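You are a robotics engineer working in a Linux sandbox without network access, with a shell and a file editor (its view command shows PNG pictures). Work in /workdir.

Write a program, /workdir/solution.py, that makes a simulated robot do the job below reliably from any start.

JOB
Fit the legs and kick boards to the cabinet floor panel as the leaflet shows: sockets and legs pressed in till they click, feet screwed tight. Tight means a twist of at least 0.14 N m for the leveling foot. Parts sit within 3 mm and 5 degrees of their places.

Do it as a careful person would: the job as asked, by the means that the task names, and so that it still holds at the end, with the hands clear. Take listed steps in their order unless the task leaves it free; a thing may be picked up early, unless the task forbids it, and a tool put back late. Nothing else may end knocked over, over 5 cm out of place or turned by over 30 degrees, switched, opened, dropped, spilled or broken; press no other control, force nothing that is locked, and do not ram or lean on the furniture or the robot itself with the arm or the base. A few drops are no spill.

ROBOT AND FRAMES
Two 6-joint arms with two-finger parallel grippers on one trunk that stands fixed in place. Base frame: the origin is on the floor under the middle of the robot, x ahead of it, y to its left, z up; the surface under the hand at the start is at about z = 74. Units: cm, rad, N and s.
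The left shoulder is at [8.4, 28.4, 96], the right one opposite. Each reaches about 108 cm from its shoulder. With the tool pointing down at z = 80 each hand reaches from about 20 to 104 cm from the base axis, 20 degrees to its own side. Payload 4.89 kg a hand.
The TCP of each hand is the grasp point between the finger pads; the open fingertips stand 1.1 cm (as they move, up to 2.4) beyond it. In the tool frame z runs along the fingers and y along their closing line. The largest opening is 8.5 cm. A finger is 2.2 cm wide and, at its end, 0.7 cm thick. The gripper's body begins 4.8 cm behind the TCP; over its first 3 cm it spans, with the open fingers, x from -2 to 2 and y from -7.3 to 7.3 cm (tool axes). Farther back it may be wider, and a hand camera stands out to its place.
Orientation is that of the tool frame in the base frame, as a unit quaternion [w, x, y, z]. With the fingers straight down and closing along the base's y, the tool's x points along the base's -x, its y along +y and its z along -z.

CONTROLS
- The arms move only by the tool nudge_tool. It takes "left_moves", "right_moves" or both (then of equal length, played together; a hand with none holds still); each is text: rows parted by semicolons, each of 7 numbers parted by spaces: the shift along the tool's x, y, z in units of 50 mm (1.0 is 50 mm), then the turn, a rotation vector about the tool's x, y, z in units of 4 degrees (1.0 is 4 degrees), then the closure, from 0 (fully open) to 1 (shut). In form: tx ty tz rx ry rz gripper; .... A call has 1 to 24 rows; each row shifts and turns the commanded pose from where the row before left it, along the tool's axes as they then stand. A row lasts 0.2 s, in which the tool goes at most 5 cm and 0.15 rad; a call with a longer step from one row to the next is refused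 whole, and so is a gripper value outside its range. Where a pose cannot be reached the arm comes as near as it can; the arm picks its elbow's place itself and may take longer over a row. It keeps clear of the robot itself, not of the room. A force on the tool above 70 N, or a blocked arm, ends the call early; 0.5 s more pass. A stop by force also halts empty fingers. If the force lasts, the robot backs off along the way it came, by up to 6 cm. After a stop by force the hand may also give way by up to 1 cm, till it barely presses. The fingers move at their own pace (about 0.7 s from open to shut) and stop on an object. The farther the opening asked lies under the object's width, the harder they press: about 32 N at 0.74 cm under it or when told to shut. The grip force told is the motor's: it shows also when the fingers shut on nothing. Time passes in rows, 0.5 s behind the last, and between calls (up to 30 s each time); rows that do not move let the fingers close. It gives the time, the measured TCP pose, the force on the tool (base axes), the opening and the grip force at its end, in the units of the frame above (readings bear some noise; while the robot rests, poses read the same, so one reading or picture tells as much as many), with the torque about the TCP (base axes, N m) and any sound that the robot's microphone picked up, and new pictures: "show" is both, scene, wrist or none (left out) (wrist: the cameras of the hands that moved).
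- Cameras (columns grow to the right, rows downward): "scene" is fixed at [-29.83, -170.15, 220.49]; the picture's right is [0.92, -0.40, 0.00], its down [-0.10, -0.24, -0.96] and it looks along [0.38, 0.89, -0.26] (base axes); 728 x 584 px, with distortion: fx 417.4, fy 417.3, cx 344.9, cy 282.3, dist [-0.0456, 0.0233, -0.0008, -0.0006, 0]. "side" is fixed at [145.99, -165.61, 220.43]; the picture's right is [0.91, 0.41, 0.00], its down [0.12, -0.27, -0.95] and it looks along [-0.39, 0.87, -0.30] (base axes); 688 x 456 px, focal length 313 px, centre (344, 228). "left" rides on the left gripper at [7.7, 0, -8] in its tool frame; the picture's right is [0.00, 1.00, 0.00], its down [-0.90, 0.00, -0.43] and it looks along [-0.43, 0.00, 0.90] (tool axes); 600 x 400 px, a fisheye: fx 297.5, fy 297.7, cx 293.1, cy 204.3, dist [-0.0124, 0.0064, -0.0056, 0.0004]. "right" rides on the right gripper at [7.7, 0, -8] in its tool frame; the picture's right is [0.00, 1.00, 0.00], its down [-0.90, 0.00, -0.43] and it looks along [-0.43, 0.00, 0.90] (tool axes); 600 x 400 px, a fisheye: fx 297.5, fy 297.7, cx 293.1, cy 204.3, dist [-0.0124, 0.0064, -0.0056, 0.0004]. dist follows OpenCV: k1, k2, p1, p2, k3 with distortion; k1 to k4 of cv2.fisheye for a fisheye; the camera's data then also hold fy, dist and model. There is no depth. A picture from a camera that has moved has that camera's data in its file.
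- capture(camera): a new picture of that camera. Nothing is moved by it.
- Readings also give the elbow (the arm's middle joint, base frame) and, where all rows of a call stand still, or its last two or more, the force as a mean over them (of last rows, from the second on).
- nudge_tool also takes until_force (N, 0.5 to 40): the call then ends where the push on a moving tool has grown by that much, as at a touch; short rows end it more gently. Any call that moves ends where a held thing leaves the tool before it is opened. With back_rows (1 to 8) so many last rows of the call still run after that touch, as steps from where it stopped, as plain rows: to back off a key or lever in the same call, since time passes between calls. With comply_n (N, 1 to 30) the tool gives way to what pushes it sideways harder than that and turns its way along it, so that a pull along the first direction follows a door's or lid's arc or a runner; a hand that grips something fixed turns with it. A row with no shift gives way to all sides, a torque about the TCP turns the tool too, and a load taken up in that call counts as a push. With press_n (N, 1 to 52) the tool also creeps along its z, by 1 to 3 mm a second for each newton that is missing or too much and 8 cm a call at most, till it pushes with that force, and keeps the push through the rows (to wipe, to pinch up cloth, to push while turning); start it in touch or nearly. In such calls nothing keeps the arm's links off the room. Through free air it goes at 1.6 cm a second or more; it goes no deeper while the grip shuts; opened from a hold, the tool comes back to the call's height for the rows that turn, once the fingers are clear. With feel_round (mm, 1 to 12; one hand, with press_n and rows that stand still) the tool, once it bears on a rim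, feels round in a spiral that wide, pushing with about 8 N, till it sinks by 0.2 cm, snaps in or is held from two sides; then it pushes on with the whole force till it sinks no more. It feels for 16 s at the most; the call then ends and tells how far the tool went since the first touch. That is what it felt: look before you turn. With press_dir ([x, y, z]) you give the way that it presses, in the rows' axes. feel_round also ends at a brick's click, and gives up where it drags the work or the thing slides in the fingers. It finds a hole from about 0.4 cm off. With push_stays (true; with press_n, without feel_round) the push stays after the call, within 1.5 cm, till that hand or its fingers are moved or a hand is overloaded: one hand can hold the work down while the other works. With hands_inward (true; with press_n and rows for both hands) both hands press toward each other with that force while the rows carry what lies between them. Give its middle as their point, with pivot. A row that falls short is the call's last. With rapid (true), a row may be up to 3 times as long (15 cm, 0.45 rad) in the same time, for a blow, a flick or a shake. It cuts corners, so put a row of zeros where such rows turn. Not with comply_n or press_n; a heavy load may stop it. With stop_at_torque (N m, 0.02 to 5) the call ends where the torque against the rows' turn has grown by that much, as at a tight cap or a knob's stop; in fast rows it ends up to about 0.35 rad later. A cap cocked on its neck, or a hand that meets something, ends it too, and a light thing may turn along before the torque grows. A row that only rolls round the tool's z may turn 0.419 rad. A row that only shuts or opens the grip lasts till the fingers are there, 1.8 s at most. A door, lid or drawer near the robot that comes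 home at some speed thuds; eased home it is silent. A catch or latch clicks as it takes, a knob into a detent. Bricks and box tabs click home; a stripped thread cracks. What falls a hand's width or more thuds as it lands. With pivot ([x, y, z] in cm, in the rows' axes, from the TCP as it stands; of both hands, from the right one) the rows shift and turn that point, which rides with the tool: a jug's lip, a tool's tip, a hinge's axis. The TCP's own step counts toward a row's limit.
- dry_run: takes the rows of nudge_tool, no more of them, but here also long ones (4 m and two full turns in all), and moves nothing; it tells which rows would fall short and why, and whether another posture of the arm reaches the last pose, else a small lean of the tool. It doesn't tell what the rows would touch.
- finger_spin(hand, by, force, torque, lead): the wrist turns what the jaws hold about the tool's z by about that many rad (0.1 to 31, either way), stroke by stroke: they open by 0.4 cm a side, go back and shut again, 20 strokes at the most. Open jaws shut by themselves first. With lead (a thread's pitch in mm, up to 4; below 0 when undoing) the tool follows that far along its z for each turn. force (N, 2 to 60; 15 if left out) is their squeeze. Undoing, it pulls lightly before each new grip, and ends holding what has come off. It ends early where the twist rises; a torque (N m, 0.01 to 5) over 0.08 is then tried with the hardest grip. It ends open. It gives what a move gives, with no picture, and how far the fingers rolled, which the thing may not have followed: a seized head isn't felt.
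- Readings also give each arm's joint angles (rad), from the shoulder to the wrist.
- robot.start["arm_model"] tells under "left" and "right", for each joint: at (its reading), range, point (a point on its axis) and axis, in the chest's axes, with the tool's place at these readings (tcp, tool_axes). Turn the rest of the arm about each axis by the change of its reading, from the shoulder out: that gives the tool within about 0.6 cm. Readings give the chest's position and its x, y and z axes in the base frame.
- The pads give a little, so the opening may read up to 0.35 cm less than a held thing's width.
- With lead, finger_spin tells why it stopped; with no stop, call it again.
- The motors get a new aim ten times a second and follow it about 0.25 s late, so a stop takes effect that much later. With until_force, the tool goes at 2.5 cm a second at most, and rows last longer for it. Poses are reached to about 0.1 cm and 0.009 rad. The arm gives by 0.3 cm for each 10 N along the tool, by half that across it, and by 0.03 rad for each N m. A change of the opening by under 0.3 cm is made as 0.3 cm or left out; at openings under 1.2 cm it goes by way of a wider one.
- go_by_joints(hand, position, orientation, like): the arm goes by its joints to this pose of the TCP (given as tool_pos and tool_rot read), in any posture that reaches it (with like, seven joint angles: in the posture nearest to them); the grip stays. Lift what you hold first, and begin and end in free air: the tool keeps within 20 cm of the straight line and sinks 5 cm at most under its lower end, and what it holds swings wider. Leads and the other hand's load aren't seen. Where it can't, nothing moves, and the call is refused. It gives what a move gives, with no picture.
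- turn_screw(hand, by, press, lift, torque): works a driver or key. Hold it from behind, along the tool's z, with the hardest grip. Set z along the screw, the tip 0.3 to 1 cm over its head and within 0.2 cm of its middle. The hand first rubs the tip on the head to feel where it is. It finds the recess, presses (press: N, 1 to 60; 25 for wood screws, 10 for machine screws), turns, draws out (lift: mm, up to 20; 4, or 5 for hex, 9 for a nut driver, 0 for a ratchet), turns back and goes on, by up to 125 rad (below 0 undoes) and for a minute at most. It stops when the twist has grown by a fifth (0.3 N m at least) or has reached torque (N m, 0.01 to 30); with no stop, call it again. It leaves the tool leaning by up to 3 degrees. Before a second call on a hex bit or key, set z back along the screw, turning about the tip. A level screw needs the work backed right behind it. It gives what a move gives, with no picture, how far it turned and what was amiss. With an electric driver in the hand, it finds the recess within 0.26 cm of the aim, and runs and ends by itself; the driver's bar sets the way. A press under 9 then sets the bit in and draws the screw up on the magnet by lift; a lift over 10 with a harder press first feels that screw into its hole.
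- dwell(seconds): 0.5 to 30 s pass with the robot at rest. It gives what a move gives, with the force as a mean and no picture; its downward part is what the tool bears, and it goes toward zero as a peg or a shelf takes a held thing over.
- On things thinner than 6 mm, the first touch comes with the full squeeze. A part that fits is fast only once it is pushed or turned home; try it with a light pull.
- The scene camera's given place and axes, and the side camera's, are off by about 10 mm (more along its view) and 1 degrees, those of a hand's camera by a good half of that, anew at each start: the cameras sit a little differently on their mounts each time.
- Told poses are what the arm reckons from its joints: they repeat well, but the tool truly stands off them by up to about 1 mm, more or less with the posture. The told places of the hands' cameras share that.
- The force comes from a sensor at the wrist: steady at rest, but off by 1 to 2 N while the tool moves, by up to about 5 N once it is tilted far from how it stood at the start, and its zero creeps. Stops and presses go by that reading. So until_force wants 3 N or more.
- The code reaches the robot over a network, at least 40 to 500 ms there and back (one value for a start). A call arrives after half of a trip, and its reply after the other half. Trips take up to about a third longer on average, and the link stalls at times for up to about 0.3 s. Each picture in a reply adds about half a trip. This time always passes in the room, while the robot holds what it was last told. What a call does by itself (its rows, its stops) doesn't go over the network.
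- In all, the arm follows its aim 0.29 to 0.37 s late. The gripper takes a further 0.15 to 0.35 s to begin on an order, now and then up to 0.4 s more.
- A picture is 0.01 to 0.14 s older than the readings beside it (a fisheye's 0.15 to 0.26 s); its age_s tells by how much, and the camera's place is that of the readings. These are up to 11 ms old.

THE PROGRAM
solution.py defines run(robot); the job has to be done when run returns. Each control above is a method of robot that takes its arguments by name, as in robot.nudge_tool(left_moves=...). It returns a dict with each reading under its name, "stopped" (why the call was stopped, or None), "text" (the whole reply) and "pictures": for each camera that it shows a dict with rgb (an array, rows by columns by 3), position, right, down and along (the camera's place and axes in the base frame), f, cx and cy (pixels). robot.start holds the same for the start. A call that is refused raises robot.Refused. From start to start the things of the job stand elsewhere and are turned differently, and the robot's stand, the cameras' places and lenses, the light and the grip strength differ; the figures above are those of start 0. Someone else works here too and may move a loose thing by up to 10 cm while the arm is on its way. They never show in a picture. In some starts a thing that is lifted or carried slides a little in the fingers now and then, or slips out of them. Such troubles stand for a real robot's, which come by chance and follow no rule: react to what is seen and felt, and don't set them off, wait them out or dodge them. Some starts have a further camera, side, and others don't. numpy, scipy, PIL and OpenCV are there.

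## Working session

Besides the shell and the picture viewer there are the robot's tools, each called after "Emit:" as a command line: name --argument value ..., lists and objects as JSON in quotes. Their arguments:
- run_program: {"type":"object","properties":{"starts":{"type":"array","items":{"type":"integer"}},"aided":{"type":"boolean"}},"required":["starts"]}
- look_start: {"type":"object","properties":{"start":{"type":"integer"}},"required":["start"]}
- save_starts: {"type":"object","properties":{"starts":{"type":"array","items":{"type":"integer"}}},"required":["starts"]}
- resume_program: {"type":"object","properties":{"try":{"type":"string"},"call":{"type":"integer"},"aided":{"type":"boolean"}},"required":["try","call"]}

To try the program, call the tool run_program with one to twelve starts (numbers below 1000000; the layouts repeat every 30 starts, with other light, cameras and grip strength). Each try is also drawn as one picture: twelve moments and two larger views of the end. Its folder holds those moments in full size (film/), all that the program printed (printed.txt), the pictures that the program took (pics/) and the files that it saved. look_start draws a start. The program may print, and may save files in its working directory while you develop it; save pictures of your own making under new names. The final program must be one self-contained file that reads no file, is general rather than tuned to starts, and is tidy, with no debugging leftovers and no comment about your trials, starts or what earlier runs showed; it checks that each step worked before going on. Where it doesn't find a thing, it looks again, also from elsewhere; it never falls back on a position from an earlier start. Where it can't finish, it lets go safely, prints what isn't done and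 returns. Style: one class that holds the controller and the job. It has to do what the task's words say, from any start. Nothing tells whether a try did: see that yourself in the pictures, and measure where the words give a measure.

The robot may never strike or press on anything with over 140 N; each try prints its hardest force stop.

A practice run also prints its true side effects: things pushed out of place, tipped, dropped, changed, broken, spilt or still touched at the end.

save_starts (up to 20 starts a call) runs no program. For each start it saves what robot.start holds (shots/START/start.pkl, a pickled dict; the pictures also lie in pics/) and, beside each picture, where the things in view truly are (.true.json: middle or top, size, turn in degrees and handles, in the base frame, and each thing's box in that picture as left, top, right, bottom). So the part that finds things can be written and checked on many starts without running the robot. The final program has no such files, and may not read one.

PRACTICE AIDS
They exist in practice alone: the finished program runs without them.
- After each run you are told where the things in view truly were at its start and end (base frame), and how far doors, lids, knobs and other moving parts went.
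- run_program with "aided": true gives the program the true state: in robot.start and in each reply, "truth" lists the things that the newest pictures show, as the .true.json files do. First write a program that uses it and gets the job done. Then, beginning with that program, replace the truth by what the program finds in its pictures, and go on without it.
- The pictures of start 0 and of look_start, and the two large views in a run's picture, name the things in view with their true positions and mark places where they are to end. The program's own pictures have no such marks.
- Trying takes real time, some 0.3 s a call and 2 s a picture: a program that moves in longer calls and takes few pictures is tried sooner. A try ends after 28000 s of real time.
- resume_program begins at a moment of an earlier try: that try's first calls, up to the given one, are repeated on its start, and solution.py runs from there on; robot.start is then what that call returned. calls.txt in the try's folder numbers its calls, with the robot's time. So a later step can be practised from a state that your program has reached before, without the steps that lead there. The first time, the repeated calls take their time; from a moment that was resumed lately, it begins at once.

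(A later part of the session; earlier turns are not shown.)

```bash
cd /workdir && wc -l dev/job/*.py && cat dev/job/g_job.py
```

```text
  165 dev/job/a_geometry.py
  105 dev/job/b_solids.py
   88 dev/job/c_parts.py
  198 dev/job/d_vision.py
  178 dev/job/e_search.py
  221 dev/job/f_plan.py
  648 dev/job/g_job.py
 1603 total


# ------------------------------------------------------------------------------------ job

ROOM_GROUND = [box((52, 150), (-90, 90), (TABLE - 9, TABLE))]
ROOM_THINGS = [box((70, 150), (68, 90), (TABLE, 160))]
NOT_YET_SEEN = [box((52, 150), (-90, 90), (TABLE, 88)), box((102, 150), (-40, 40), (TABLE, 115))]
PARKED = {hand: frame((50, 45 * side, 108)) @ DOWN for hand, side in SIDE.items()}
OTHER_HAND = {"left": "right", "right": "left"}

# Where to look, from the panel's middle (ahead, to the hand's side), and from where (yaw, slant).
PANEL_VIEWS = ((0, 4, 75, 28), (0, 0, 0, 8), (0, 12, -85, 33))
SUPPLY_VIEWS = ((-15, 22, -35, 8), (12, 24, 0, 13), (0, 42, 0, 13), (3, 42, 80, 28), (-15, 34, 50, 12))
SUPPLIES = {"right": (RACK, (SIDE_BOARD, FRONT_BOARD), (LEG, CONNECTOR)), "left": (TRAY, (SOCKET, FOOT))}

# Sideways offsets that are tried in turn when a part lands on the rim of its place.
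OFFSETS = [(0, 0)] * 2 + [(radius * np.cos(angle), radius * np.sin(angle)) for radius, count in ((0.09, 5), (0.18, 8))
                          for angle in np.arange(count) * 4 * np.pi / (count + 1 - count % 2)]
PITCH, TIGHT = 0.4, 0.3


def make_steps():
    """The leaflet's steps. Each place has its pose on the panel, the height above it at which
    the part begins to enter, and the height at which the hand lets go."""
    def spot(shape, pose, entry, release=0.0):
        return Record(shape=shape, pose=pose, entry=entry, release=release, part=None, done=False)

    return [[spot(SOCKET, shift(x, y, 1.6), 1.2) for x, y, _ in HOLES],
            [spot(LEG, shift(x, y, 5.6), 2.0) for x, y, _ in HOLES],
            [spot(FRONT_BOARD, shift(-12.3, 1.335, 5.0) @ turn(Z, -90.0), 5.97)],
            [spot(SIDE_BOARD, shift(1.36, -13.3, 5.0), 4.06)],
            [spot(CONNECTOR, shift(-12.3, -13.3, 5.0), 8.16, 4.0)],
            [spot(FOOT, shift(x, y, 9.9), 1.82) for x, y, _ in HOLES]]


class Assembler:
    """Drives one hand at a time, with the other parked. A step that fails raises RuntimeError."""

    def __init__(self, robot):
        self.robot, self.readings, self.sounds = robot, robot.start, ""
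        self.hand, self.held = "left", None
        self.aim = self.tool()
        self.opening = 8.5
        self.cameras = {hand: Record(correction=np.eye(4), wood=np.array([220.0, 193, 137])) for hand in SIDE}
        self.fixed, self.loose = {}, []
        self.steps = make_steps()
        self.spots = sum(self.steps, [])

    # What is known of the room

    @property
    def panel(self):
        return self.fixed["panel"]

    def fixtures(self):
        return [thing for thing in self.fixed.values() if thing.shape is not LEAFLET]

    def fitted(self, but=None):
        return [Record(shape=spot.shape, pose=self.panel.pose @ spot.part)
                for spot in self.spots if spot.part is not None and spot is not but]

    def solids(self, but=None):
        """The solids of all known things but one, for telling what hides what."""
        things = [*self.fixed.values(), *self.loose, *self.fitted(but)]
        return [solid for solid in solids_of([thing for thing in things if thing is not but])
                if solid.half.min() > 0.02]

    def scene(self, hand, but=None):
        """What a hand has to keep clear of: the ground, and all other things."""
        side = -SIDE[hand]
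        things = ROOM_THINGS + [box((30, 58), sorted((37 * side, 66 * side)), (104, 150))]
        if len(self.fixed) < 4:
            things = things + NOT_YET_SEEN
        solids = self.solids(but)
        flat = [solid.half[:2].min() > 10 and solid.pose[2, 2] > 0.9 for solid in solids]
        return Record(ground=ROOM_GROUND + [solid for solid, low in zip(solids, flat) if low],
                      things=things + [solid for solid, low in zip(solids, flat) if not low])

    def missing(self, shape):
        """How many parts of a shape are still needed and not known."""
        return (sum(spot.shape is shape and spot.part is None for spot in self.spots)
                - sum(thing.shape is shape for thing in self.loose))

    # Moving the hand

    def reading(self, name):
        return np.array(self.readings[f"{self.hand}_{name}"])

    def tool(self):
        return frame(self.reading("tool_pos"), Rotation.from_quat(np.roll(self.reading("tool_rot"), -1)).as_matrix())

    def bulk(self, but=None):
        """The opening, the scene and the load with which the hand moves now."""
        gap = self.held.width if self.held else self.opening
        return gap, self.scene(self.hand, but), load_balls(self.held) if self.held else NO_LOAD

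    def follow(self, poses, settle=2, **stops):
        """Leads the commanded pose through poses, one a row. Tells whether nothing stopped it."""
        poses = [self.aim, *poses, *[poses[-1]] * settle]
        rows = []
        for before, after in zip(poses, poses[1:]):
            step = difference(np.eye(4), inverse(before) @ after)
            numbers = (*step[:3] / 5, *np.degrees(step[3:]) / 4, 1 if self.held else 1 - self.opening / 8.5)
            rows.append(" ".join(f"{number:.5f}" for number in numbers))
        stopped = None
        while rows and not stopped:
            self.readings = self.robot.nudge_tool(**{f"{self.hand}_moves": ";".join(rows[:24])}, **stops)
            rows, stopped = rows[24:], self.readings["stopped"]
            self.sounds += "".join(line for line in self.readings["text"].splitlines() if line.startswith("heard"))
        self.aim = self.tool() if stopped else poses[-1]
        if self.held and self.reading("finger_gap") < self.held.width - 0.7:
            name, self.held = self.held.shape.name, None
            raise RuntimeError(f"the {name} is not in the fingers")
        return not stopped

    def glide(self, pose, step=2.0, **stops):
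        """A straight move that begins in free air."""
        self.aim = self.tool()
        return self.follow(between(self.aim, pose, step), **stops)

    def feel(self, pose, step=0.5, force=5.0):
        """A straight move that ends at a touch. Tells how far short of the pose it ended."""
        self.glide(pose, step, until_force=force)
        return apart(self.tool(), pose)[0]

    def hold_still_at(self, pose):
        for _ in range(3):
            self.glide(pose, 1.0)
            distance, degrees = apart(self.tool(), pose)
            if distance < 0.025 and degrees < 0.12:
                break

    def set_opening(self, opening):
        self.held, self.opening = None, min(opening, 8.5)
        self.follow([self.aim], 0)

    def travel(self, pose):
        """Goes to a pose by a clear route, feeling its way down among the parts."""
        self.aim = self.tool()
        stretches = plan_route(self.hand, self.aim, pose, *self.bulk())
        if stretches is None:
            raise RuntimeError("no clear route")
        up, across, down = stretches
        high = down[:, 2, 3] > 88
        arrived = self.follow([*up, up[-1], *across, across[-1], *down[high]])
        if arrived and not high.all():
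            arrived = self.feel(pose) < 0.5
        if not arrived or apart(self.tool(), pose)[0] > 1:
            raise RuntimeError("the hand was stopped on its way")

    def park(self):
        self.opening = 8.5 if self.tool()[2, 3] > 92 else self.opening
        if apart(self.tool(), PARKED[self.hand])[0] > 1:
            self.travel(PARKED[self.hand])

    def use(self, hand):
        if hand != self.hand:
            self.park()
            self.hand = hand
            self.aim, self.opening = self.tool(), float(self.reading("finger_gap"))

    # Looking

    def view(self, picture, tool, gap):
        camera = self.cameras[self.hand]
        return make_view(picture, tool, gap, camera.correction, camera.wood)

    def look(self):
        picture = self.robot.capture(camera=self.hand)["pictures"][self.hand]
        return self.view(picture, self.tool(), float(self.reading("finger_gap")))

    def look_at(self, target, distance, azimuth, slant, lowest=94):
        """A list with a view of the target from about that direction; empty if there is none."""
        pose = plan_view(self.hand, np.array(target), distance, azimuth, slant, lowest, *self.bulk())
        if pose is None:
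            return []
        self.travel(pose)
        return [self.look()]

    def look_round(self, table, twist=0):
        side, views = SIDE[self.hand], []
        if not self.held:
            self.opening = 8.5 if self.tool()[2, 3] > 92 else self.opening
        for ahead, aside, yaw, slant in table:
            target = self.panel.pose[:3, 3] + (ahead, side * aside, 0)
            views += self.look_at(target, 31, 180 - side * (yaw + twist), slant + abs(twist) / 4)
        return views

    def find_panel(self):
        self.use("right")
        views = []
        for target, azimuth in (((80, -8), 180), ((80, 12), 220), ((76, -28), 150), ((88, -5), 240)):
            views += self.look_at((*target, TABLE), 42, azimuth, 18)
            found = search(PANEL, views, ((62, -35), (102, 25)))
            if found and found[0].score > 0.45:
                self.fixed["panel"] = found[0]
                return
        raise RuntimeError("the floor panel is not found")

    def calibrate_camera(self):
        """Finds how the hand's camera sits on its mount; gives the views that this took."""
        camera, views = self.cameras[self.hand], []
        for twist in (0, 30, -30):
            views += self.look_round(PANEL_VIEWS, twist)
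            fit = calibrate(views, self.panel.pose) or (twist and calibrate(views[-3:], self.panel.pose))
            if fit:
                camera.correction, self.panel.pose = fit
                camera.wood = wood_colour([self.view(*view.shot) for view in views], self.panel.pose)
                return [self.view(*view.shot) for view in views]
        raise RuntimeError(f"the {self.hand} camera does not find the panel's holes")

    def supply_area(self, hand):
        corners = self.panel.pose[:2, 3] + np.array([(-32, 8), (32, 62)]) * (1, SIDE[hand])
        return corners.min(0), corners.max(0)

    def find_fixed(self, shape, views, area):
        found = search(shape, views, area)
        if found and found[0].score > 0.2:
            self.fixed[shape.name] = found[0]

    def find_parts(self, shapes, views, area):
        """Adds to the loose parts those of these shapes that are missing and show in the views."""
        counts = {shape.name: self.missing(shape) for shape in shapes}
        found = []
        for shape in shapes:
            if counts[shape.name]:
                others = self.solids() + solids_of(distinct(found, counts, 0.52))
                found += search(shape, views, area, self.fixtures(), others, counts[shape.name])
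        for thing in distinct(found, counts, 0.3):
            thing.inspected = False
< truncated lines 268-385 >
...or thing in self.loose if thing.shape is shape), key=lambda thing: lean(thing.pose[:3, 2]))
        direct = self.best_plan(things, Record(poses=goal[None], costs=np.zeros(1), final=True,
                                               rise=spot.entry - spot.release + 2.5))
        if direct and direct.cost < 9:
            return direct
        poses = resting_places(shape, self.fixtures(), self.scene(self.hand))
        if not len(poses):
            return direct
        onward = np.min([(least_costs(hand, shape, poses) + least_costs(hand, shape, goal[None])
                          + shape.grips.unhandy).min(1) for hand in SIDE], 0)
        target = Record(poses=poses, costs=np.minimum(onward, 12) + 4, final=False, rise=LIFT)
        return self.best_plan(things, target, direct.cost if direct else 35.0) or direct

    def take(self, plan):
        """Grips a part after a last look. Tells whether it did; if not, the plan is out of date."""
        thing, shape = plan.thing, plan.thing.shape
        self.use(plan.hand)
        self.opening = plan.opening
        self.travel(plan.pick @ shift(0, 0, -STAND_OFF))
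        views, others = [self.look()], self.solids(thing)
        pose = hunt(shape, thing.pose, views, [0.4, 0.4, 0.08, 1.5, 1.5, 4], others)
        if agreement(shape, pose, views, others) < 0.42:
            raise RuntimeError(f"the {shape.name} is not where it was")
        grip, (distance, degrees) = inverse(thing.pose) @ plan.pick, apart(thing.pose, pose)
        thing.pose = pose
        if shape is LEG and not thing.inspected and bore_evidence(thing, views, others) < 0:
            thing.pose = unspun(LEG, pose @ DOWN)
            return False
        if distance > 0.6 or degrees > 8:
            return False
        tool = pose @ grip
        self.glide(tool @ shift(0, 0, 1 - STAND_OFF))
        if self.feel(tool) > 0.3:
            raise RuntimeError(f"the fingers met something beside the {shape.name}")
        self.loose = [other for other in self.loose if other is not thing]
        self.held = Record(shape=shape, pose=inverse(self.tool()) @ pose, width=plan.width, opening=plan.opening)
        self.follow([self.aim], 1)
        if self.reading("finger_gap") > plan.width + 0.5:
            self.set_opening(plan.opening)
            raise RuntimeError(f"the {shape.name} is gripped askew")
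        return True

    def lift(self):
        self.glide(raised(self.tool(), LIFT), 0.6)

    def let_go(self):
        self.set_opening(self.held.opening if self.held else self.opening)
        self.follow(between(self.aim, self.aim @ shift(0, 0, -STAND_OFF), 1.0))

    def holding_pose(self, goals, rise):
        """The handiest tool pose that has the held part at one of the goals, and that goal."""
        held = self.held
        goals = (goals[:, None] @ held.shape.twins).reshape(-1, 4, 4)
        if held.shape.round:
            goals = np.array([nearest_twin(held.shape, goals[0], self.tool() @ held.pose), *goals])
        tools = goals @ inverse(held.pose)
        costs = (handling_costs(self.hand, tools, held.width, held.opening, rise, self.scene(self.hand))
                 + roll_costs(self.hand, self.tool()[None], tools)[0])
        if not np.isfinite(costs).any():
            raise RuntimeError(f"the {held.shape.name} cannot be put there from this grip")
        return goals[costs.argmin()]

    def put_down(self, goal):
        """Sets the held part down in a resting pose."""
        held = self.held
        self.travel(raised(goal, 3) @ inverse(held.pose))
        try:
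            self.sight_held(self.look())
        except RuntimeError as trouble:
            print(trouble)
        self.glide(raised(goal, 1.5) @ inverse(held.pose))
        self.feel(raised(goal, -0.3) @ inverse(held.pose), 0.15, 3.0)
        self.loose.append(Record(shape=held.shape, pose=goal, score=1.0, inspected=lean(goal[:3, 2]) < 5))
        self.let_go()

    def fetch(self, spot):
        """Ends with a part for the spot in the hand; gives the pose in which it is to go there."""
        for _ in range(12):
            if not any(thing.shape is spot.shape for thing in self.loose):
                raise RuntimeError(f"no {spot.shape.name} is found")
            plan = self.choose(spot)
            if plan is None:
                raise RuntimeError(f"no {spot.shape.name} can be gripped where it lies")
            if not plan.thing.inspected and (lean(plan.thing.pose[:3, 2]) > 40 or spot.shape is CONNECTOR):
                self.use(plan.hand)
                self.inspect(plan.thing)
            elif self.take(plan):
                self.lift()
                if plan.final:
                    return raised(plan.goal, -spot.release)
                self.put_down(plan.goal)
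        raise RuntimeError(f"the {spot.shape.name} cannot be taken")

    # Fitting parts

    def aim_by_sight(self, spot, goal):
        """Holds the part beside its place and looks at both; gives the pose that it has to reach."""
        held = self.held
        tool = goal @ inverse(held.pose)
        away = -goal[:3, 1] if spot.shape.size > 6 else -unit(tool[:3, 0] * (1, 1, 0))
        poses = np.array([moved(tool, aside * away + (spot.entry + height) * Z)
                          for aside in (4.5, 3, -4.5, 0) for height in (2.5, 4.5)])
        free = (leeway(self.hand, poses, *self.bulk()) > [1, 1, 0.03]).all(-1)
        self.travel(poses[free.argmax() if free.any() else -2])
        view, before = self.look(), self.panel.pose
        self.sight_held(view)
        if not self.sight_panel([view]):
            raise RuntimeError("the panel is not where it was")
        goal = self.panel.pose @ inverse(before) @ goal
        if spot.shape is CONNECTOR:
            goal = moved(goal, self.boards_offset(view, goal))
        return nearest_twin(spot.shape, goal, self.tool() @ held.pose)

    def boards_offset(self, view, corner):
        """How far the boards' ends, which have some play, lie from their nominal place."""
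        offset = np.zeros(3)
        for spot in self.spots:
            if spot.shape.size > 6:
                nominal = self.panel.pose @ spot.pose
                pose = refine(spot.shape, nominal, [view], [0.1, 0.1, 0.02, 0.3, 0.05, 0.4],
                              self.solids(spot) + self.held_solids(), (3, 2, 1.5, 1.2))
                offset += nominal[:3, 1] * ((pose @ inverse(nominal) @ corner - corner)[:3, 3] @ nominal[:3, 1])
        return offset

    def height_above(self, goal):
        return (self.tool() @ self.held.pose - goal)[2, 3]

    def enter(self, spot, goal):
        """Tries gently to lower the held part past the rim of its place; tells whether it went."""
        tool = goal @ inverse(self.held.pose)
        self.glide(raised(tool, spot.entry + 1.2))
        self.hold_still_at(raised(tool, spot.entry + 0.45))
        torque = self.reading("wrist_torque")
        self.feel(raised(tool, spot.entry - 0.5), 0.08, 3.0)
        if self.height_above(goal) < spot.entry - 0.32 and np.linalg.norm(self.reading("wrist_torque") - torque) < 0.3:
            return True
        self.glide(raised(tool, spot.entry + 0.6))
        return False

    def insert(self, spot, goal):
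        """Leads the held part into its place till it touches; gives the pose of its seat."""
        for number, offset in enumerate(OFFSETS):
            if number < 2 or number % 7 == 0:
                goal = self.aim_by_sight(spot, goal)
            if self.enter(spot, moved(goal, (*offset, 0))):
                goal = moved(goal, (*offset, 0))
                spot.part = spot.pose
                tool = goal @ inverse(self.held.pose)
                if spot.entry > 3:
                    self.feel(raised(tool, spot.release + 0.5), 0.3, 4.0)
                self.feel(raised(tool, spot.release - 0.3), 0.1, 4.0)
                return goal
        raise RuntimeError(f"the {spot.shape.name} does not enter its place")

    def press(self, forces, floor):
        """Bears down ever harder till there is a click, or the tool has sunk to the floor's height."""
        self.sounds = ""
        for force in forces:
            self.follow(between(self.aim, pressing(self.tool(), force), 0.12))
            if "snap" in self.sounds or self.tool()[2, 3] < floor:
                break
        self.follow(between(self.aim, self.tool(), 0.3))
        return "snap" in self.sounds

    def push_home(self, spot):
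        """Pushes a part that stands in its place right down with the fingertips."""
        shape = spot.shape
        gap = 3.0 if shape is SOCKET else 0.0
        middle = shape.rings[:, 0].mean() if shape.size > 6 else 0
        top = self.panel.pose @ spot.pose @ shift(middle, 0, shape.points[:, 2].max())
        tilts = np.arange(-40.0, 41, 10)[:, None]
        tools = (top @ LEG.twins @ turn(Y, tilts) @ DOWN
                 @ shift(np.sign(tilts) * (0.1 if gap else 1.0), 0, -fingertip(gap) - 0.0 * tilts)).reshape(-1, 4, 4)
        height = spot.part[2, 3] - spot.pose[2, 3] + 2
        costs = handling_costs(self.hand, raised(tools, 0.4), gap, gap, height, self.scene(self.hand, spot))
        if not np.isfinite(costs).any():
            raise RuntimeError(f"the fingertips do not reach the {shape.name}")
        tool = tools[(costs + roll_costs(self.hand, self.tool()[None], tools)[0]).argmin()]
        self.travel(raised(tool, height + 1))
        self.set_opening(gap)
        self.feel(raised(tool, -0.3), 0.3, 8.0)
        clicked = self.press((15, 25, 35, 45) if shape.round else (12, 20, 28), tool[2, 3] - 0.25)
        self.let_go()
        return clicked

    def stroke(self, seat, sign, tool):
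        """The poses of a turn about the foot's axis, as far as the arm can go: 1 tightens."""
        angles = np.arange(1, 43) * 7.5
        poses = frame(seat[:3, 3]) @ turn(Z, -sign * angles) @ frame(-seat[:3, 3]) @ tool
        if self.held:
            poses = raised(poses, -sign * PITCH * angles / 360)
        gap = self.held.width if self.held else self.opening
        free = (leeway(self.hand, poses, gap, self.screwing_scene) > [0.1, 0.1, 0.04]).all(-1)
        return poses[:np.argmin([*free, False])]

    def twist(self, seat):
        """The torque with which the hand turns the foot about its axis, without the sensor's zero."""
        lever = (self.tool() - seat)[:3, 3] / 100
        return self.reading("wrist_torque")[2] + np.cross(lever, self.reading("contact_force"))[2]

    def screw_in(self, spot, seat):
        """Turns the held foot in, stroke by stroke, till it is tight."""
        held, height = self.held, self.height_above(seat)
        self.screwing_scene = self.scene(self.hand, spot)
        for _ in range(40):
            start, zero = self.tool(), self.twist(seat)
            poses = np.array([pressing(pose, 4) for pose in self.stroke(seat, 1, start)])
            if len(poses) and not self.follow(poses, stop_at_torque=0.14):
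                for _ in range(8):
                    onward = self.stroke(seat, 1, self.tool())
                    if self.twist(seat) - zero > TIGHT + 0.06 or not len(onward):
                        break
                    self.follow([pressing(onward[0], 4)])
            height += (self.tool() - start)[2, 3]
            loaded, tool = self.twist(seat), self.tool()
            self.set_opening(held.width + 1.2)
            if loaded - self.twist(seat) > TIGHT:
                self.let_go()
                return height < 0.35
            self.follow([tool, *self.stroke(seat, -1, tool)])
            self.held = held
            self.follow([self.aim], 1)
        self.let_go()
        return False

    def secure(self, spot, seat):
        """Brings a part that has entered its place right home; tells whether that was felt or heard."""
        shape = spot.shape
        if shape is FOOT:
            return self.screw_in(spot, seat)
        if shape.round:
            home = self.press((14, 22, 30, 37, 44), self.tool()[2, 3] - self.height_above(seat) - 0.5)
        else:
            home = self.height_above(seat) < 0.2
        self.let_go()
        return home

    def mend(self, spot):
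        """Looks at a part whose state is not known, and pushes or screws it home if it is there."""
        target = (self.panel.pose @ spot.pose)[:3, 3] + 2 * Z
        views = self.look_at(target, 17 + spot.shape.size, 180, 35, 90)
        self.sight_panel(views)
        if self.sight_part(spot, views) is None:
            raise RuntimeError(f"the {spot.shape.name} is not at its place")
        seat = self.panel.pose @ spot.pose
        if spot.shape is FOOT:
            foot = Record(shape=FOOT, pose=self.panel.pose @ spot.part, inspected=True)
            part, spot.part = spot.part, None
            plan = self.best_plan([foot], Record(poses=seat[None], costs=np.zeros(1), final=True, rise=2))
            taken = plan and self.take(plan)
            spot.part = part
            return taken and self.screw_in(spot, seat)
        clicked = self.push_home(spot)
        height = self.sight_part(spot, [self.look()])
        return height is not None and (clicked or height < 0.2)

    def fit(self, spot):
        home = False
        if spot.part is None:
            home = self.secure(spot, self.insert(spot, self.fetch(spot)))
        if not (home or self.mend(spot)):
            raise RuntimeError(f"the {spot.shape.name} is not home")
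        spot.part, spot.done = spot.pose, True

    def free_the_hand(self, spot):
        """After trouble: leaves what is held in a safe place and draws the hand back."""
        if self.held and spot.part is None:
            self.glide(raised(self.tool(), 2))
            places = resting_places(self.held.shape, self.fixtures(), self.scene(self.hand))
            self.put_down(self.holding_pose(places, LIFT))
        elif self.tool()[2, 3] < 90:
            self.let_go()

    def fit_with_retries(self, spot):
        for attempt in range(8):
            try:
                if attempt:
                    self.free_the_hand(spot)
                if attempt and spot.part is None:
                    self.look_again(spot.shape, (0, 35, -35)[(attempt - 1) % 3])
                return self.fit(spot)
            except RuntimeError as trouble:
                print(f"Trying again: {trouble}.")
        raise RuntimeError(f"a {spot.shape.name} could not be fitted")

    def do_job(self):
        self.find_panel()
        for hand in ("right", "left"):
            self.use(hand)
            self.survey(hand, self.calibrate_camera())
        self.confirm_parts()
        for step in self.steps:
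            side = SIDE["left" if step[0].shape is SOCKET or step[0].shape is FOOT else "right"]
            shoulder = PAN_AXIS * (1, side, 1)
            for spot in sorted(step, key=lambda spot: -np.linalg.norm((self.panel.pose @ spot.pose)[:3, 3] - shoulder)):
                self.fit_with_retries(spot)
        self.park()


def run(robot):
    Assembler(robot).do_job()
```

```bash
cd /workdir && cat dev/job/f_plan.py dev/job/c_parts.py
```

```text
# --------------------------------------------------------------------------------- grasps

CAMERA, CAMERA_AIM = np.array([7.7, 0, -8]), unit(np.array([-0.22, 0, 0.975]))
LEANS = [sign * float(angle) for angle in (10, 20, 30, 40, 50, 60, 70, 90, 110, 135) for sign in (1, -1)] + [0.0]
ARM_RADIUS, STAND_OFF, LIFT = 6.5, 7.0, 4.0
NO_LOAD = np.zeros((0, 4))


def ball_room(solids, centres, radii):
    """The least distance (up to 3 cm) of each row of balls from the solids."""
    room = np.full(centres.shape[:-1], 3.0)
    radii = np.broadcast_to(radii, room.shape)
    low, high = (bound(centres.reshape(-1, 3), 0) for bound in (np.min, np.max))
    for solid in solids:
        middle, extent = solid.pose[:3, 3], np.abs(solid.pose[:3, :3]) @ solid.half + 3
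        if (np.abs(np.clip(middle, low, high) - middle) < extent + ARM_RADIUS).all():
            near = np.logical_and.reduce([np.abs(centres[..., i] - middle[i]) < radii + extent[i] for i in range(3)])
            room[near] = np.minimum(room[near], clearance([solid], centres[near]) - radii[near])
    return room.min(-1)


def make_grips(shape, contacts, depths):
    """Tool poses in a shape's axes that grip it, at all leans about the closing line.

    A contact is a pose between the pads (y along the closing line), the width there, and the
    cost of fitting the part from that grip. A depth is how far the fingertips reach past it.
    """
    grips = []
    for (contact, width, unhandy), depth, tilt in product(contacts, depths, LEANS):
        pose = contact @ turn(Y, tilt) @ DOWN @ shift(0, 0, depth - fingertip(width))
        balls = hand_balls(width + 0.5)
        centres = place(pose @ shift(0, 0, -np.array([0, 1.5, 3])), balls[:, :3])
        if ball_room(shape.solids, centres, balls[:, 3] + 0.5 * (balls[:, 3] > 1)).min() > 0.1:
            camera_aside = np.hypot(*(place(pose, CAMERA[None])[0] - contact[:3, 3])[:2])
            grips.append((pose, width, 0.8 * (max(depths) - depth), unhandy + 3 * np.exp(-(camera_aside / 4) ** 2)))
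    return Record(**dict(zip(("poses", "widths", "shallow", "unhandy"), map(np.array, zip(*grips)))))


def both_ways(contacts):
    return [(pose @ turn(Z, flip), *rest) for pose, *rest in contacts for flip in (0.0, 180.0)]


def board_grips(board):
    middle = board.rings[:, 0].mean()
    edge = [(shift(middle, 0, 2.2) @ turn(Z, flip) @ shift(-aside, 0, 0), 1.2, unhandy)
            for flip in (0.0, 180.0) for aside, unhandy in ((2, 0), (0, 0.5))]
    rings = both_ways([(frame(ring + 0.45 * Z) @ turn(Z, 90.0), 4.1, np.inf) for ring in board.rings])
    return make_grips(board, edge + rings, (1.2,))


SOCKET.grips = make_grips(SOCKET, [(shift(0, 0, 1.1), 4.1, 0)], (0.6, 0.9, 1.2))
FOOT.grips = make_grips(FOOT, [(shift(0, 0, 1.1), 4.82, 0)], (0.3, 0.6, 0.9))
LEG.grips = make_grips(LEG, [(shift(0, 0, 2.4), 3.16, 0), (shift(0, 0, 0.5), 3.16, 0.3)], (0.7, 1.1, 1.8))
FRONT_BOARD.grips, SIDE_BOARD.grips = board_grips(FRONT_BOARD), board_grips(SIDE_BOARD)
CONNECTOR.grips = make_grips(CONNECTOR, both_ways(
    [(shift(0, 0.6, 2.6), 3.1, 0), (shift(0.8, 0.6, 2.6), 3.1, 1),
     (shift(0.6, 0, 2.6) @ turn(Z, 90.0), 3.1, 0), (shift(0.6, 0.8, 2.6) @ turn(Z, 90.0), 3.1, 1),
     (shift(0.6, 0.6, 2.6) @ turn(Z, 45.0), 4.38, 4)]), (0.5, 1.0))


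def load_balls(held):
    """Small balls, in the tool's axes, on the edges of what the hand holds."""
    points = place(held.pose, held.shape.points[thinned(held.shape.points, 1.2)])
    return np.c_[points, np.full(len(points), 0.2)]


def nearest_twin(shape, goal, pose):
    """The pose that is the same as the goal for this shape, and takes the least turning."""
    if shape.round:
        axis = np.cross(pose[:3, 2], goal[:3, 2])
        angle = np.degrees(np.arctan2(np.linalg.norm(axis), pose[:3, 2] @ goal[:3, 2]))
        return frame(goal[:3, 3], (turn(unit(axis), angle) @ pose)[:3, :3])
    return min(goal @ shape.twins, key=lambda twin: apart(twin, pose)[1])


# ------------------------------------------------------------------------------- planning

GIVE = np.array([0.015, 0.015, 0.03])
VIEW_TURNS = (turn(turn(Z, np.arange(0, 360, 15.0))[:, None, :3, 1], np.arange(0, 55, 9.0))[:, :, None]
              @ LEG.twins @ DOWN).reshape(-1, 4, 4)


def pressing(tool, force):
    """The pose to command so that the springy arm bears straight down with this force at tool."""
    return moved(tool, tool[..., :3, :3] @ (GIVE * tool[2, :3]) * -force)


def leeway(hand, tools, gap, scene, load=NO_LOAD):
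    """For each tool pose: the room to the ground, the room to other things, and the joints' slack."""
    arm, balls = solve_arm(hand, tools), np.r_[hand_balls(gap), load]
    centres = np.concatenate([place(tools, balls[:, :3]), arm.balls], -2)
    radii = np.r_[balls[:, 3] + 0.4 * (balls[:, 3] > 1), np.full(arm.balls.shape[-2], ARM_RADIUS)]
    return np.stack([ball_room(scene.ground, centres, radii), ball_room(scene.things, centres, radii),
                     arm.slack], -1)


def posture_costs(hand, tools):
    """A cost for leaning the tool; infinite where it is out of reach."""
    tilt = lean(-tools[..., :3, 2])
    return np.where((solve_arm(hand, tools).slack > 0.05) & (tilt < 72), (tilt / 32) ** 2, np.inf)


def handling_costs(hand, tools, width, opening, rise, scene):
    """A cost for taking or leaving a thing at each tool pose, where it rises or sinks so far."""
    costs = posture_costs(hand, tools)
    good = np.isfinite(costs)
    if good.any():
        empty = tools[good, None] @ shift(0, 0, -np.array([0, 1.5, 3.5, STAND_OFF]))
        laden = raised(tools[good, None], np.array([0, 1.5, rise / 2, rise]))
        ground_room, room, slack = np.minimum(leeway(hand, empty, opening, scene).min(1),
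                                              leeway(hand, laden, width, scene).min(1)).T
        narrow = 6 * np.maximum(0.9 - room, 0) ** 2 + 25 * np.maximum(0.3 - slack, 0) ** 2
        costs[good] += np.where((ground_room > 0.08) & (room > 0.15) & (slack > 0.05), narrow, np.inf)
    return costs


def roll_costs(hand, before, after):
    """A small cost for the wrist's roll between each pair of tool poses."""
    rolls = [solve_arm(hand, tools).angles[:, 3] for tools in (before, after)]
    return 0.08 * np.abs(rolls[0][:, None] - rolls[1])


def least_costs(hand, shape, poses):
    """For each pose of a shape and each of its grips, the least cost of the arm's posture."""
    return posture_costs(hand, (poses[:, None] @ shape.twins)[:, :, None] @ shape.grips.poses).min(1)


def plan_transfer(hand, now, thing, target, scene, margin, limit):
    """The cheapest grip, with the tool poses for taking a thing and leaving it at one of the
    target's poses; None if all cost more than the limit."""
    shape, grips, best = thing.shape, thing.shape.grips, None
    grip_costs = grips.shallow + (grips.unhandy if target.final else 0)
    bounds = (grip_costs + least_costs(hand, shape, thing.pose[None])[0]
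              + (least_costs(hand, shape, target.poses) + target.costs[:, None]).min(0))
    goals = (target.poses[:, None] @ shape.twins).reshape(-1, 4, 4)
    for index in np.argsort(bounds):
        if bounds[index] > limit - 0.2:
            break
        picks, puts = thing.pose @ shape.twins @ grips.poses[index], goals @ grips.poses[index]
        sizes = grips.widths[index], grips.widths[index] + margin
        pick_costs = handling_costs(hand, picks, *sizes, LIFT, scene) + roll_costs(hand, now[None], picks)[0]
        if pick_costs.min() + grip_costs[index] < limit:
            put_costs = handling_costs(hand, puts, *sizes, target.rise, scene)
            if shape is FOOT and target.final:
                put_costs += 12 / max(np.isfinite(put_costs).sum(), 0.5)
            costs = (grip_costs[index] + pick_costs[:, None] + roll_costs(hand, picks, puts)
                     + put_costs + np.repeat(target.costs, len(shape.twins)))
            pick, put = np.unravel_index(costs.argmin(), costs.shape)
            if costs[pick, put] < limit:
                limit = costs[pick, put]
                best = Record(hand=hand, thing=thing, cost=limit, pick=picks[pick], goal=goals[put],
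                              width=sizes[0], opening=sizes[1], final=target.final)
    return best


def resting_places(shape, fixtures, scene):
    """Poses in which a shape can be put down on the panel or the rack, clear of other things."""
    spots = {"panel": list(product((0, 5), (0, -4, 4))), "rack": list(product((0, -9, 9), (4, 9)))}
    poses = []
    for fixture, rest in product(fixtures, shape.rests[:2]):
        half = fixture.shape.solids[0].half
        yaws = np.zeros(1) if shape.round and rest[2, 2] > 0.99 else np.arange(0, 360, 45.0)
        for x, y in spots.get(fixture.shape.name, ()):
            placed = shift(x, y, half[2]) @ turn(Z, yaws) @ rest
            points = place(placed, shape.body[:120])
            supported = ((np.abs(points[..., :2]) < half[:2]).all(-1) | (points[..., 2] > half[2] + 2)).all(-1)
            free = ball_room(scene.things, place(fixture.pose, points), 0) > 1.2
            poses += list(fixture.pose @ placed[supported & free])
    return np.array(poses).reshape(-1, 4, 4)


def sweep(hand, start, end):
    """Poses along a straight line, with the wrist's angles changing evenly."""
    angles = solve_arm(hand, np.array([start, end])).angles

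    def poses(count):
        share = np.linspace(0, 1, count + 1)[:, None]
        return frame(start[:3, 3] + share * (end - start)[:3, 3],
                     wrist_rotation(hand, angles[0] + share * (angles[1] - angles[0])))

    probe = poses(8)
    length, degrees = 8 * np.max([apart(*pair) for pair in zip(probe, probe[1:])], 0)
    return poses(int(np.ceil(max(length / 4, degrees / 7.6, 1))))[1:]


def plan_route(hand, start, end, gap, scene, load):
    """Three stretches (up, across, down) that lead from start to end clear of everything, or None."""
    wanted = np.array([1.0, 1.3, 0.0])
    at_ends = np.minimum(leeway(hand, np.array([start, end]), gap, scene, load) - [0.15, 0.15, 0.02], wanted)
    axis = PAN_AXIS[:2] * [1, SIDE[hand]]
    for rise, radius in sorted(product((0, 2.5, 5, 8, 12, 17, 24), (120, 92, 84, 76, 66)),
                               key=lambda pair: pair[0] + max(100 - pair[1], 0) / 2):
        corners = []
        for pose in (start, end):
            out = pose[:2, 3] - axis
            height = max(pose[2, 3], min(start[2, 3], end[2, 3]) + rise)
            corners.append(frame([*(axis + out * min(1, radius / np.linalg.norm(out))), height], pose[:3, :3]))
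        stretches = between(start, corners[0], 2), sweep(hand, *corners), between(corners[1], end, 2)
        if all((leeway(hand, poses, gap, scene, load) >= least).all()
               for poses, least in zip(stretches, (at_ends[0], np.r_[wanted[:2], at_ends[:, 2].min()], at_ends[1]))):
            return stretches
    return None


def plan_view(hand, target, distance, azimuth, slant, lowest, gap, scene, load):
    """The tool pose, no lower than lowest, that best shows a point from about that direction."""
    wish = turn(Z, float(azimuth))
    back = -VIEW_TURNS[:, :3, :3] @ CAMERA_AIM
    tools = moved(VIEW_TURNS, target + distance * back - VIEW_TURNS[:, :3, :3] @ CAMERA)
    tools = moved(tools, back * (np.maximum(lowest - tools[:, 2, 3], 0) / back[:, 2])[:, None])
    off = np.degrees(np.arccos(np.clip(back @ (wish @ turn(Y, float(slant)))[:3, 2], -1, 1)))
    costs = ((off / 10) ** 2 + 3 * (1 - tools[:, :3, 0] @ wish[:3, 0]) + posture_costs(hand, tools) / 2
             + 20 * hidden(scene.things, target + 3 * back, target + distance * back))
    for batch in np.array_split(np.argsort(costs)[:np.isfinite(costs).sum()], 30):
        if len(batch):
            free = (leeway(hand, tools[batch], gap, scene, load) > [2, 2, 0.12]).all(-1)
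            if free.any():
                return tools[batch][free][0]
    return None


# ---------------------------------------------------------------------------------- parts

TABLE = 74.0

# Ranges of log colour relative to the panel's wood: green, red less green, blue less green.
WOOD = ((-0.9, -0.04, -0.35), (0.4, 0.22, 0.08))
BLUE = ((-1.3, -1.2, 0.5), (0.0, -0.35, 1.3))
GREEN = ((-1.9, -0.35, -0.55), (0.3, -0.11, 0.3))
BLACK = ((-5.0, -0.3, -0.2), (-1.75, 0.3, 0.6))
GREY = ((-1.5, -0.1, 0.02), (0.1, 0.08, 0.36))
METAL = ((-1.9, -0.15, -0.25), (0.5, 0.2, 0.45))
PAPER = ((-0.4, -0.14, 0.1), (0.5, 0.02, 0.42))

CELLS = np.array(list(product(range(-5, 6), repeat=3)), float)


def make_shape(name, solids, paint, spots, rests, step=0.3, marks=(), **more):
    """A solid model with its edges, its colour at some inner spots, and the ways it can rest.

    A rest is a turn, with which it lies on its lowest point, or a pose above the ground.
    The first two rests are those in which it may be put down.
    """
    shape = Record(name=name, solids=solids, paints=[(paint, np.array(spots, float)), *marks], **more)
    shape.points, shape.along, shape.normal = edge_samples(solids, step)
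    shape.size = np.linalg.norm(shape.points, axis=1).max()
    shape.body = shape.points[np.hypot(*shape.points.T[:2]) > 1]
    shape.round = all(solid.round for solid in solids)
    shape.twins = turn(Z, np.arange(0, 360, 15.0) if shape.round else np.zeros(1))
    shape.rests = [rest if rest[2, 3] else moved(rest, -place(rest, shape.points)[:, 2].min() * Z)
                   for rest in rests]
    shell = np.flatnonzero(np.abs(np.linalg.norm(CELLS, axis=1) - 5) < 0.9)
    shape.sights = np.zeros((len(CELLS), 64), int)
    for cell, seen in zip(shell, in_sight(shape, 30 * unit(CELLS[shell]))):
        apparent = np.cross(shape.points[seen], unit(CELLS[cell]))
        shape.sights[cell] = np.resize(np.flatnonzero(seen)[thinned(apparent, 0.5)], 64)
    return shape


def tipped(*degrees):
    return [turn(Y, float(angle)) for angle in degrees]


def board_shape(name, length, ring_places, ring_heights, tipping):
    solids = [box((-length / 2, length / 2), (-0.6, 0.6), (-4.08, 4.08))]
    for x in ring_places:
        solids += [rod(2.05, ring_heights, 1.66, (x, 3.8)), box((x - 1.1, x + 1.1), (0.6, 2), ring_heights)]
    rings = np.array([(x, 3.8, ring_heights[0]) for x in ring_places])
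    return make_shape(name, solids, GREEN, [(x, 0, z) for x in (0, -10, 10) for z in (0, 3)],
                      [turn(X, angle) for angle in (0.0, tipping, 90.0)], rings=rings)


HOLES = np.array([(-8.5, -9.5, 0.9), (-8.5, 9.5, 0.9), (8.5, -9.5, 0.9), (8.5, 9.5, 0.9)])
PANEL = make_shape(
    "panel", [box((-14, 14), (-15, 15), (-0.9, 0.9)), box((-9.67, -7.33), (-4.97, 4.97), (0.9, 0.92))]
    + [rod(0.7, (0.9, 0.92), at=hole[:2]) for hole in HOLES],
    WOOD, [(x, y, 0.9) for x in (0, -12, 12) for y in (-6, 13, -13)], tipped(0), 0.25,
    marks=[(BLUE, np.array([(-8.5, y, 0.9) for y in (-3.8, 0, 3.8)]))])
TRAY = make_shape("tray", [box((-14.5, 14.5), (-12.5, 12.5), (-1.2, 1.2))], WOOD,
                  [(x, y, 1.2) for x in (5, -5, 13.5, -13.5) for y in (4.2, -4.2)], tipped(0), 0.3)
RACK = make_shape(
    "rack", [box((-15.5, 15.5), (-13, 13), (-0.6, 0.6))]
    + [box((x - 1.2, x + 1.2), (y - 0.4, y + 0.4), (0.6, 3.1))
       for x in (-3.5, 3.5) for y in (-1.1, -3.3, -9.9, -12.1)],
    WOOD, [(x, y, 0.6) for x in (0, -14, 14) for y in (3, 11.5, -7)], tipped(0), 0.3)
LEAFLET = make_shape("leaflet", [box((-12, 30), (-21, 21), (-0.2, 0))], PAPER,
                     [(x, y, 0) for x in (0, -10.5, 8) for y in (5, -19, 19)], tipped(-62), 0.3)
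SOCKET = make_shape(
    "socket", [rod(2.7, (-0.7, -0.4)), rod(2.05, (-0.4, 1.78), 1.65), rod(0.62, (-1.9, -0.7))],
    BLACK, [(0, 0, 0.3), (1.3, 0, 0.3), (-1.3, 0, 0.3), (0, 1.3, 0.3), (0, -1.3, 0.3)],
    [*tipped(31, 106, 180), shift(0, 0, 0.7)], 0.25)
LEG = make_shape("leg", [rod(1.58, (-4.22, 2)), rod(1.58, (2, 4.22), 0.9)],
                 GREY, [(0, 0, 0), (0, 0, 2), (0, 0, -2.5)], tipped(0, 90, 180))
FOOT = make_shape(
    "foot", [rod(2.41, (0.4, 1.65)), rod(2.25, (1.65, 1.85)), rod(0.75, (-1.9, 0.4))],
    BLACK, [(0, 0, 1), (1.5, 0, 1), (-1.5, 0, 1), (0, 1.5, 1), (0, -1.5, 1)],
    [*tipped(54, 90, 0, 180), shift(0, 0, 0.1)], 0.25)
FRONT_BOARD = board_shape("front board", 26.85, (-8.165, 10.835), (-1.15, -0.23), -30.0)
SIDE_BOARD = board_shape("side board", 24.85, (-9.86, 7.14), (0.76, 1.65), -43.0)
CONNECTOR = make_shape(
    "connector", [box((-0.95, 0.95), (-0.95, 0.95), (-4.08, 4.08))]
    + [box(*sides[::order], (-4.08, 4.08)) for order in (1, -1)
       for sides in (((0.95, 2.15), (0.66, 0.95)), ((0.95, 2.15), (-0.95, -0.66)))],
    METAL, [(0, 0, 0), (0, 0, 2.8), (0, 0, -2.8)],
    tipped(0) + [turn(Y, tilt) @ turn(Z, roll) for tilt, roll in
                 [(90.0, 0.0), (90.0, 180.0), (90.0, -45.0), *product([52.0], [0.0, 90.0, 180.0, 270.0])]])
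CONNECTOR.twins = turn(unit(X + Y), np.array([0.0, 180.0]))
```

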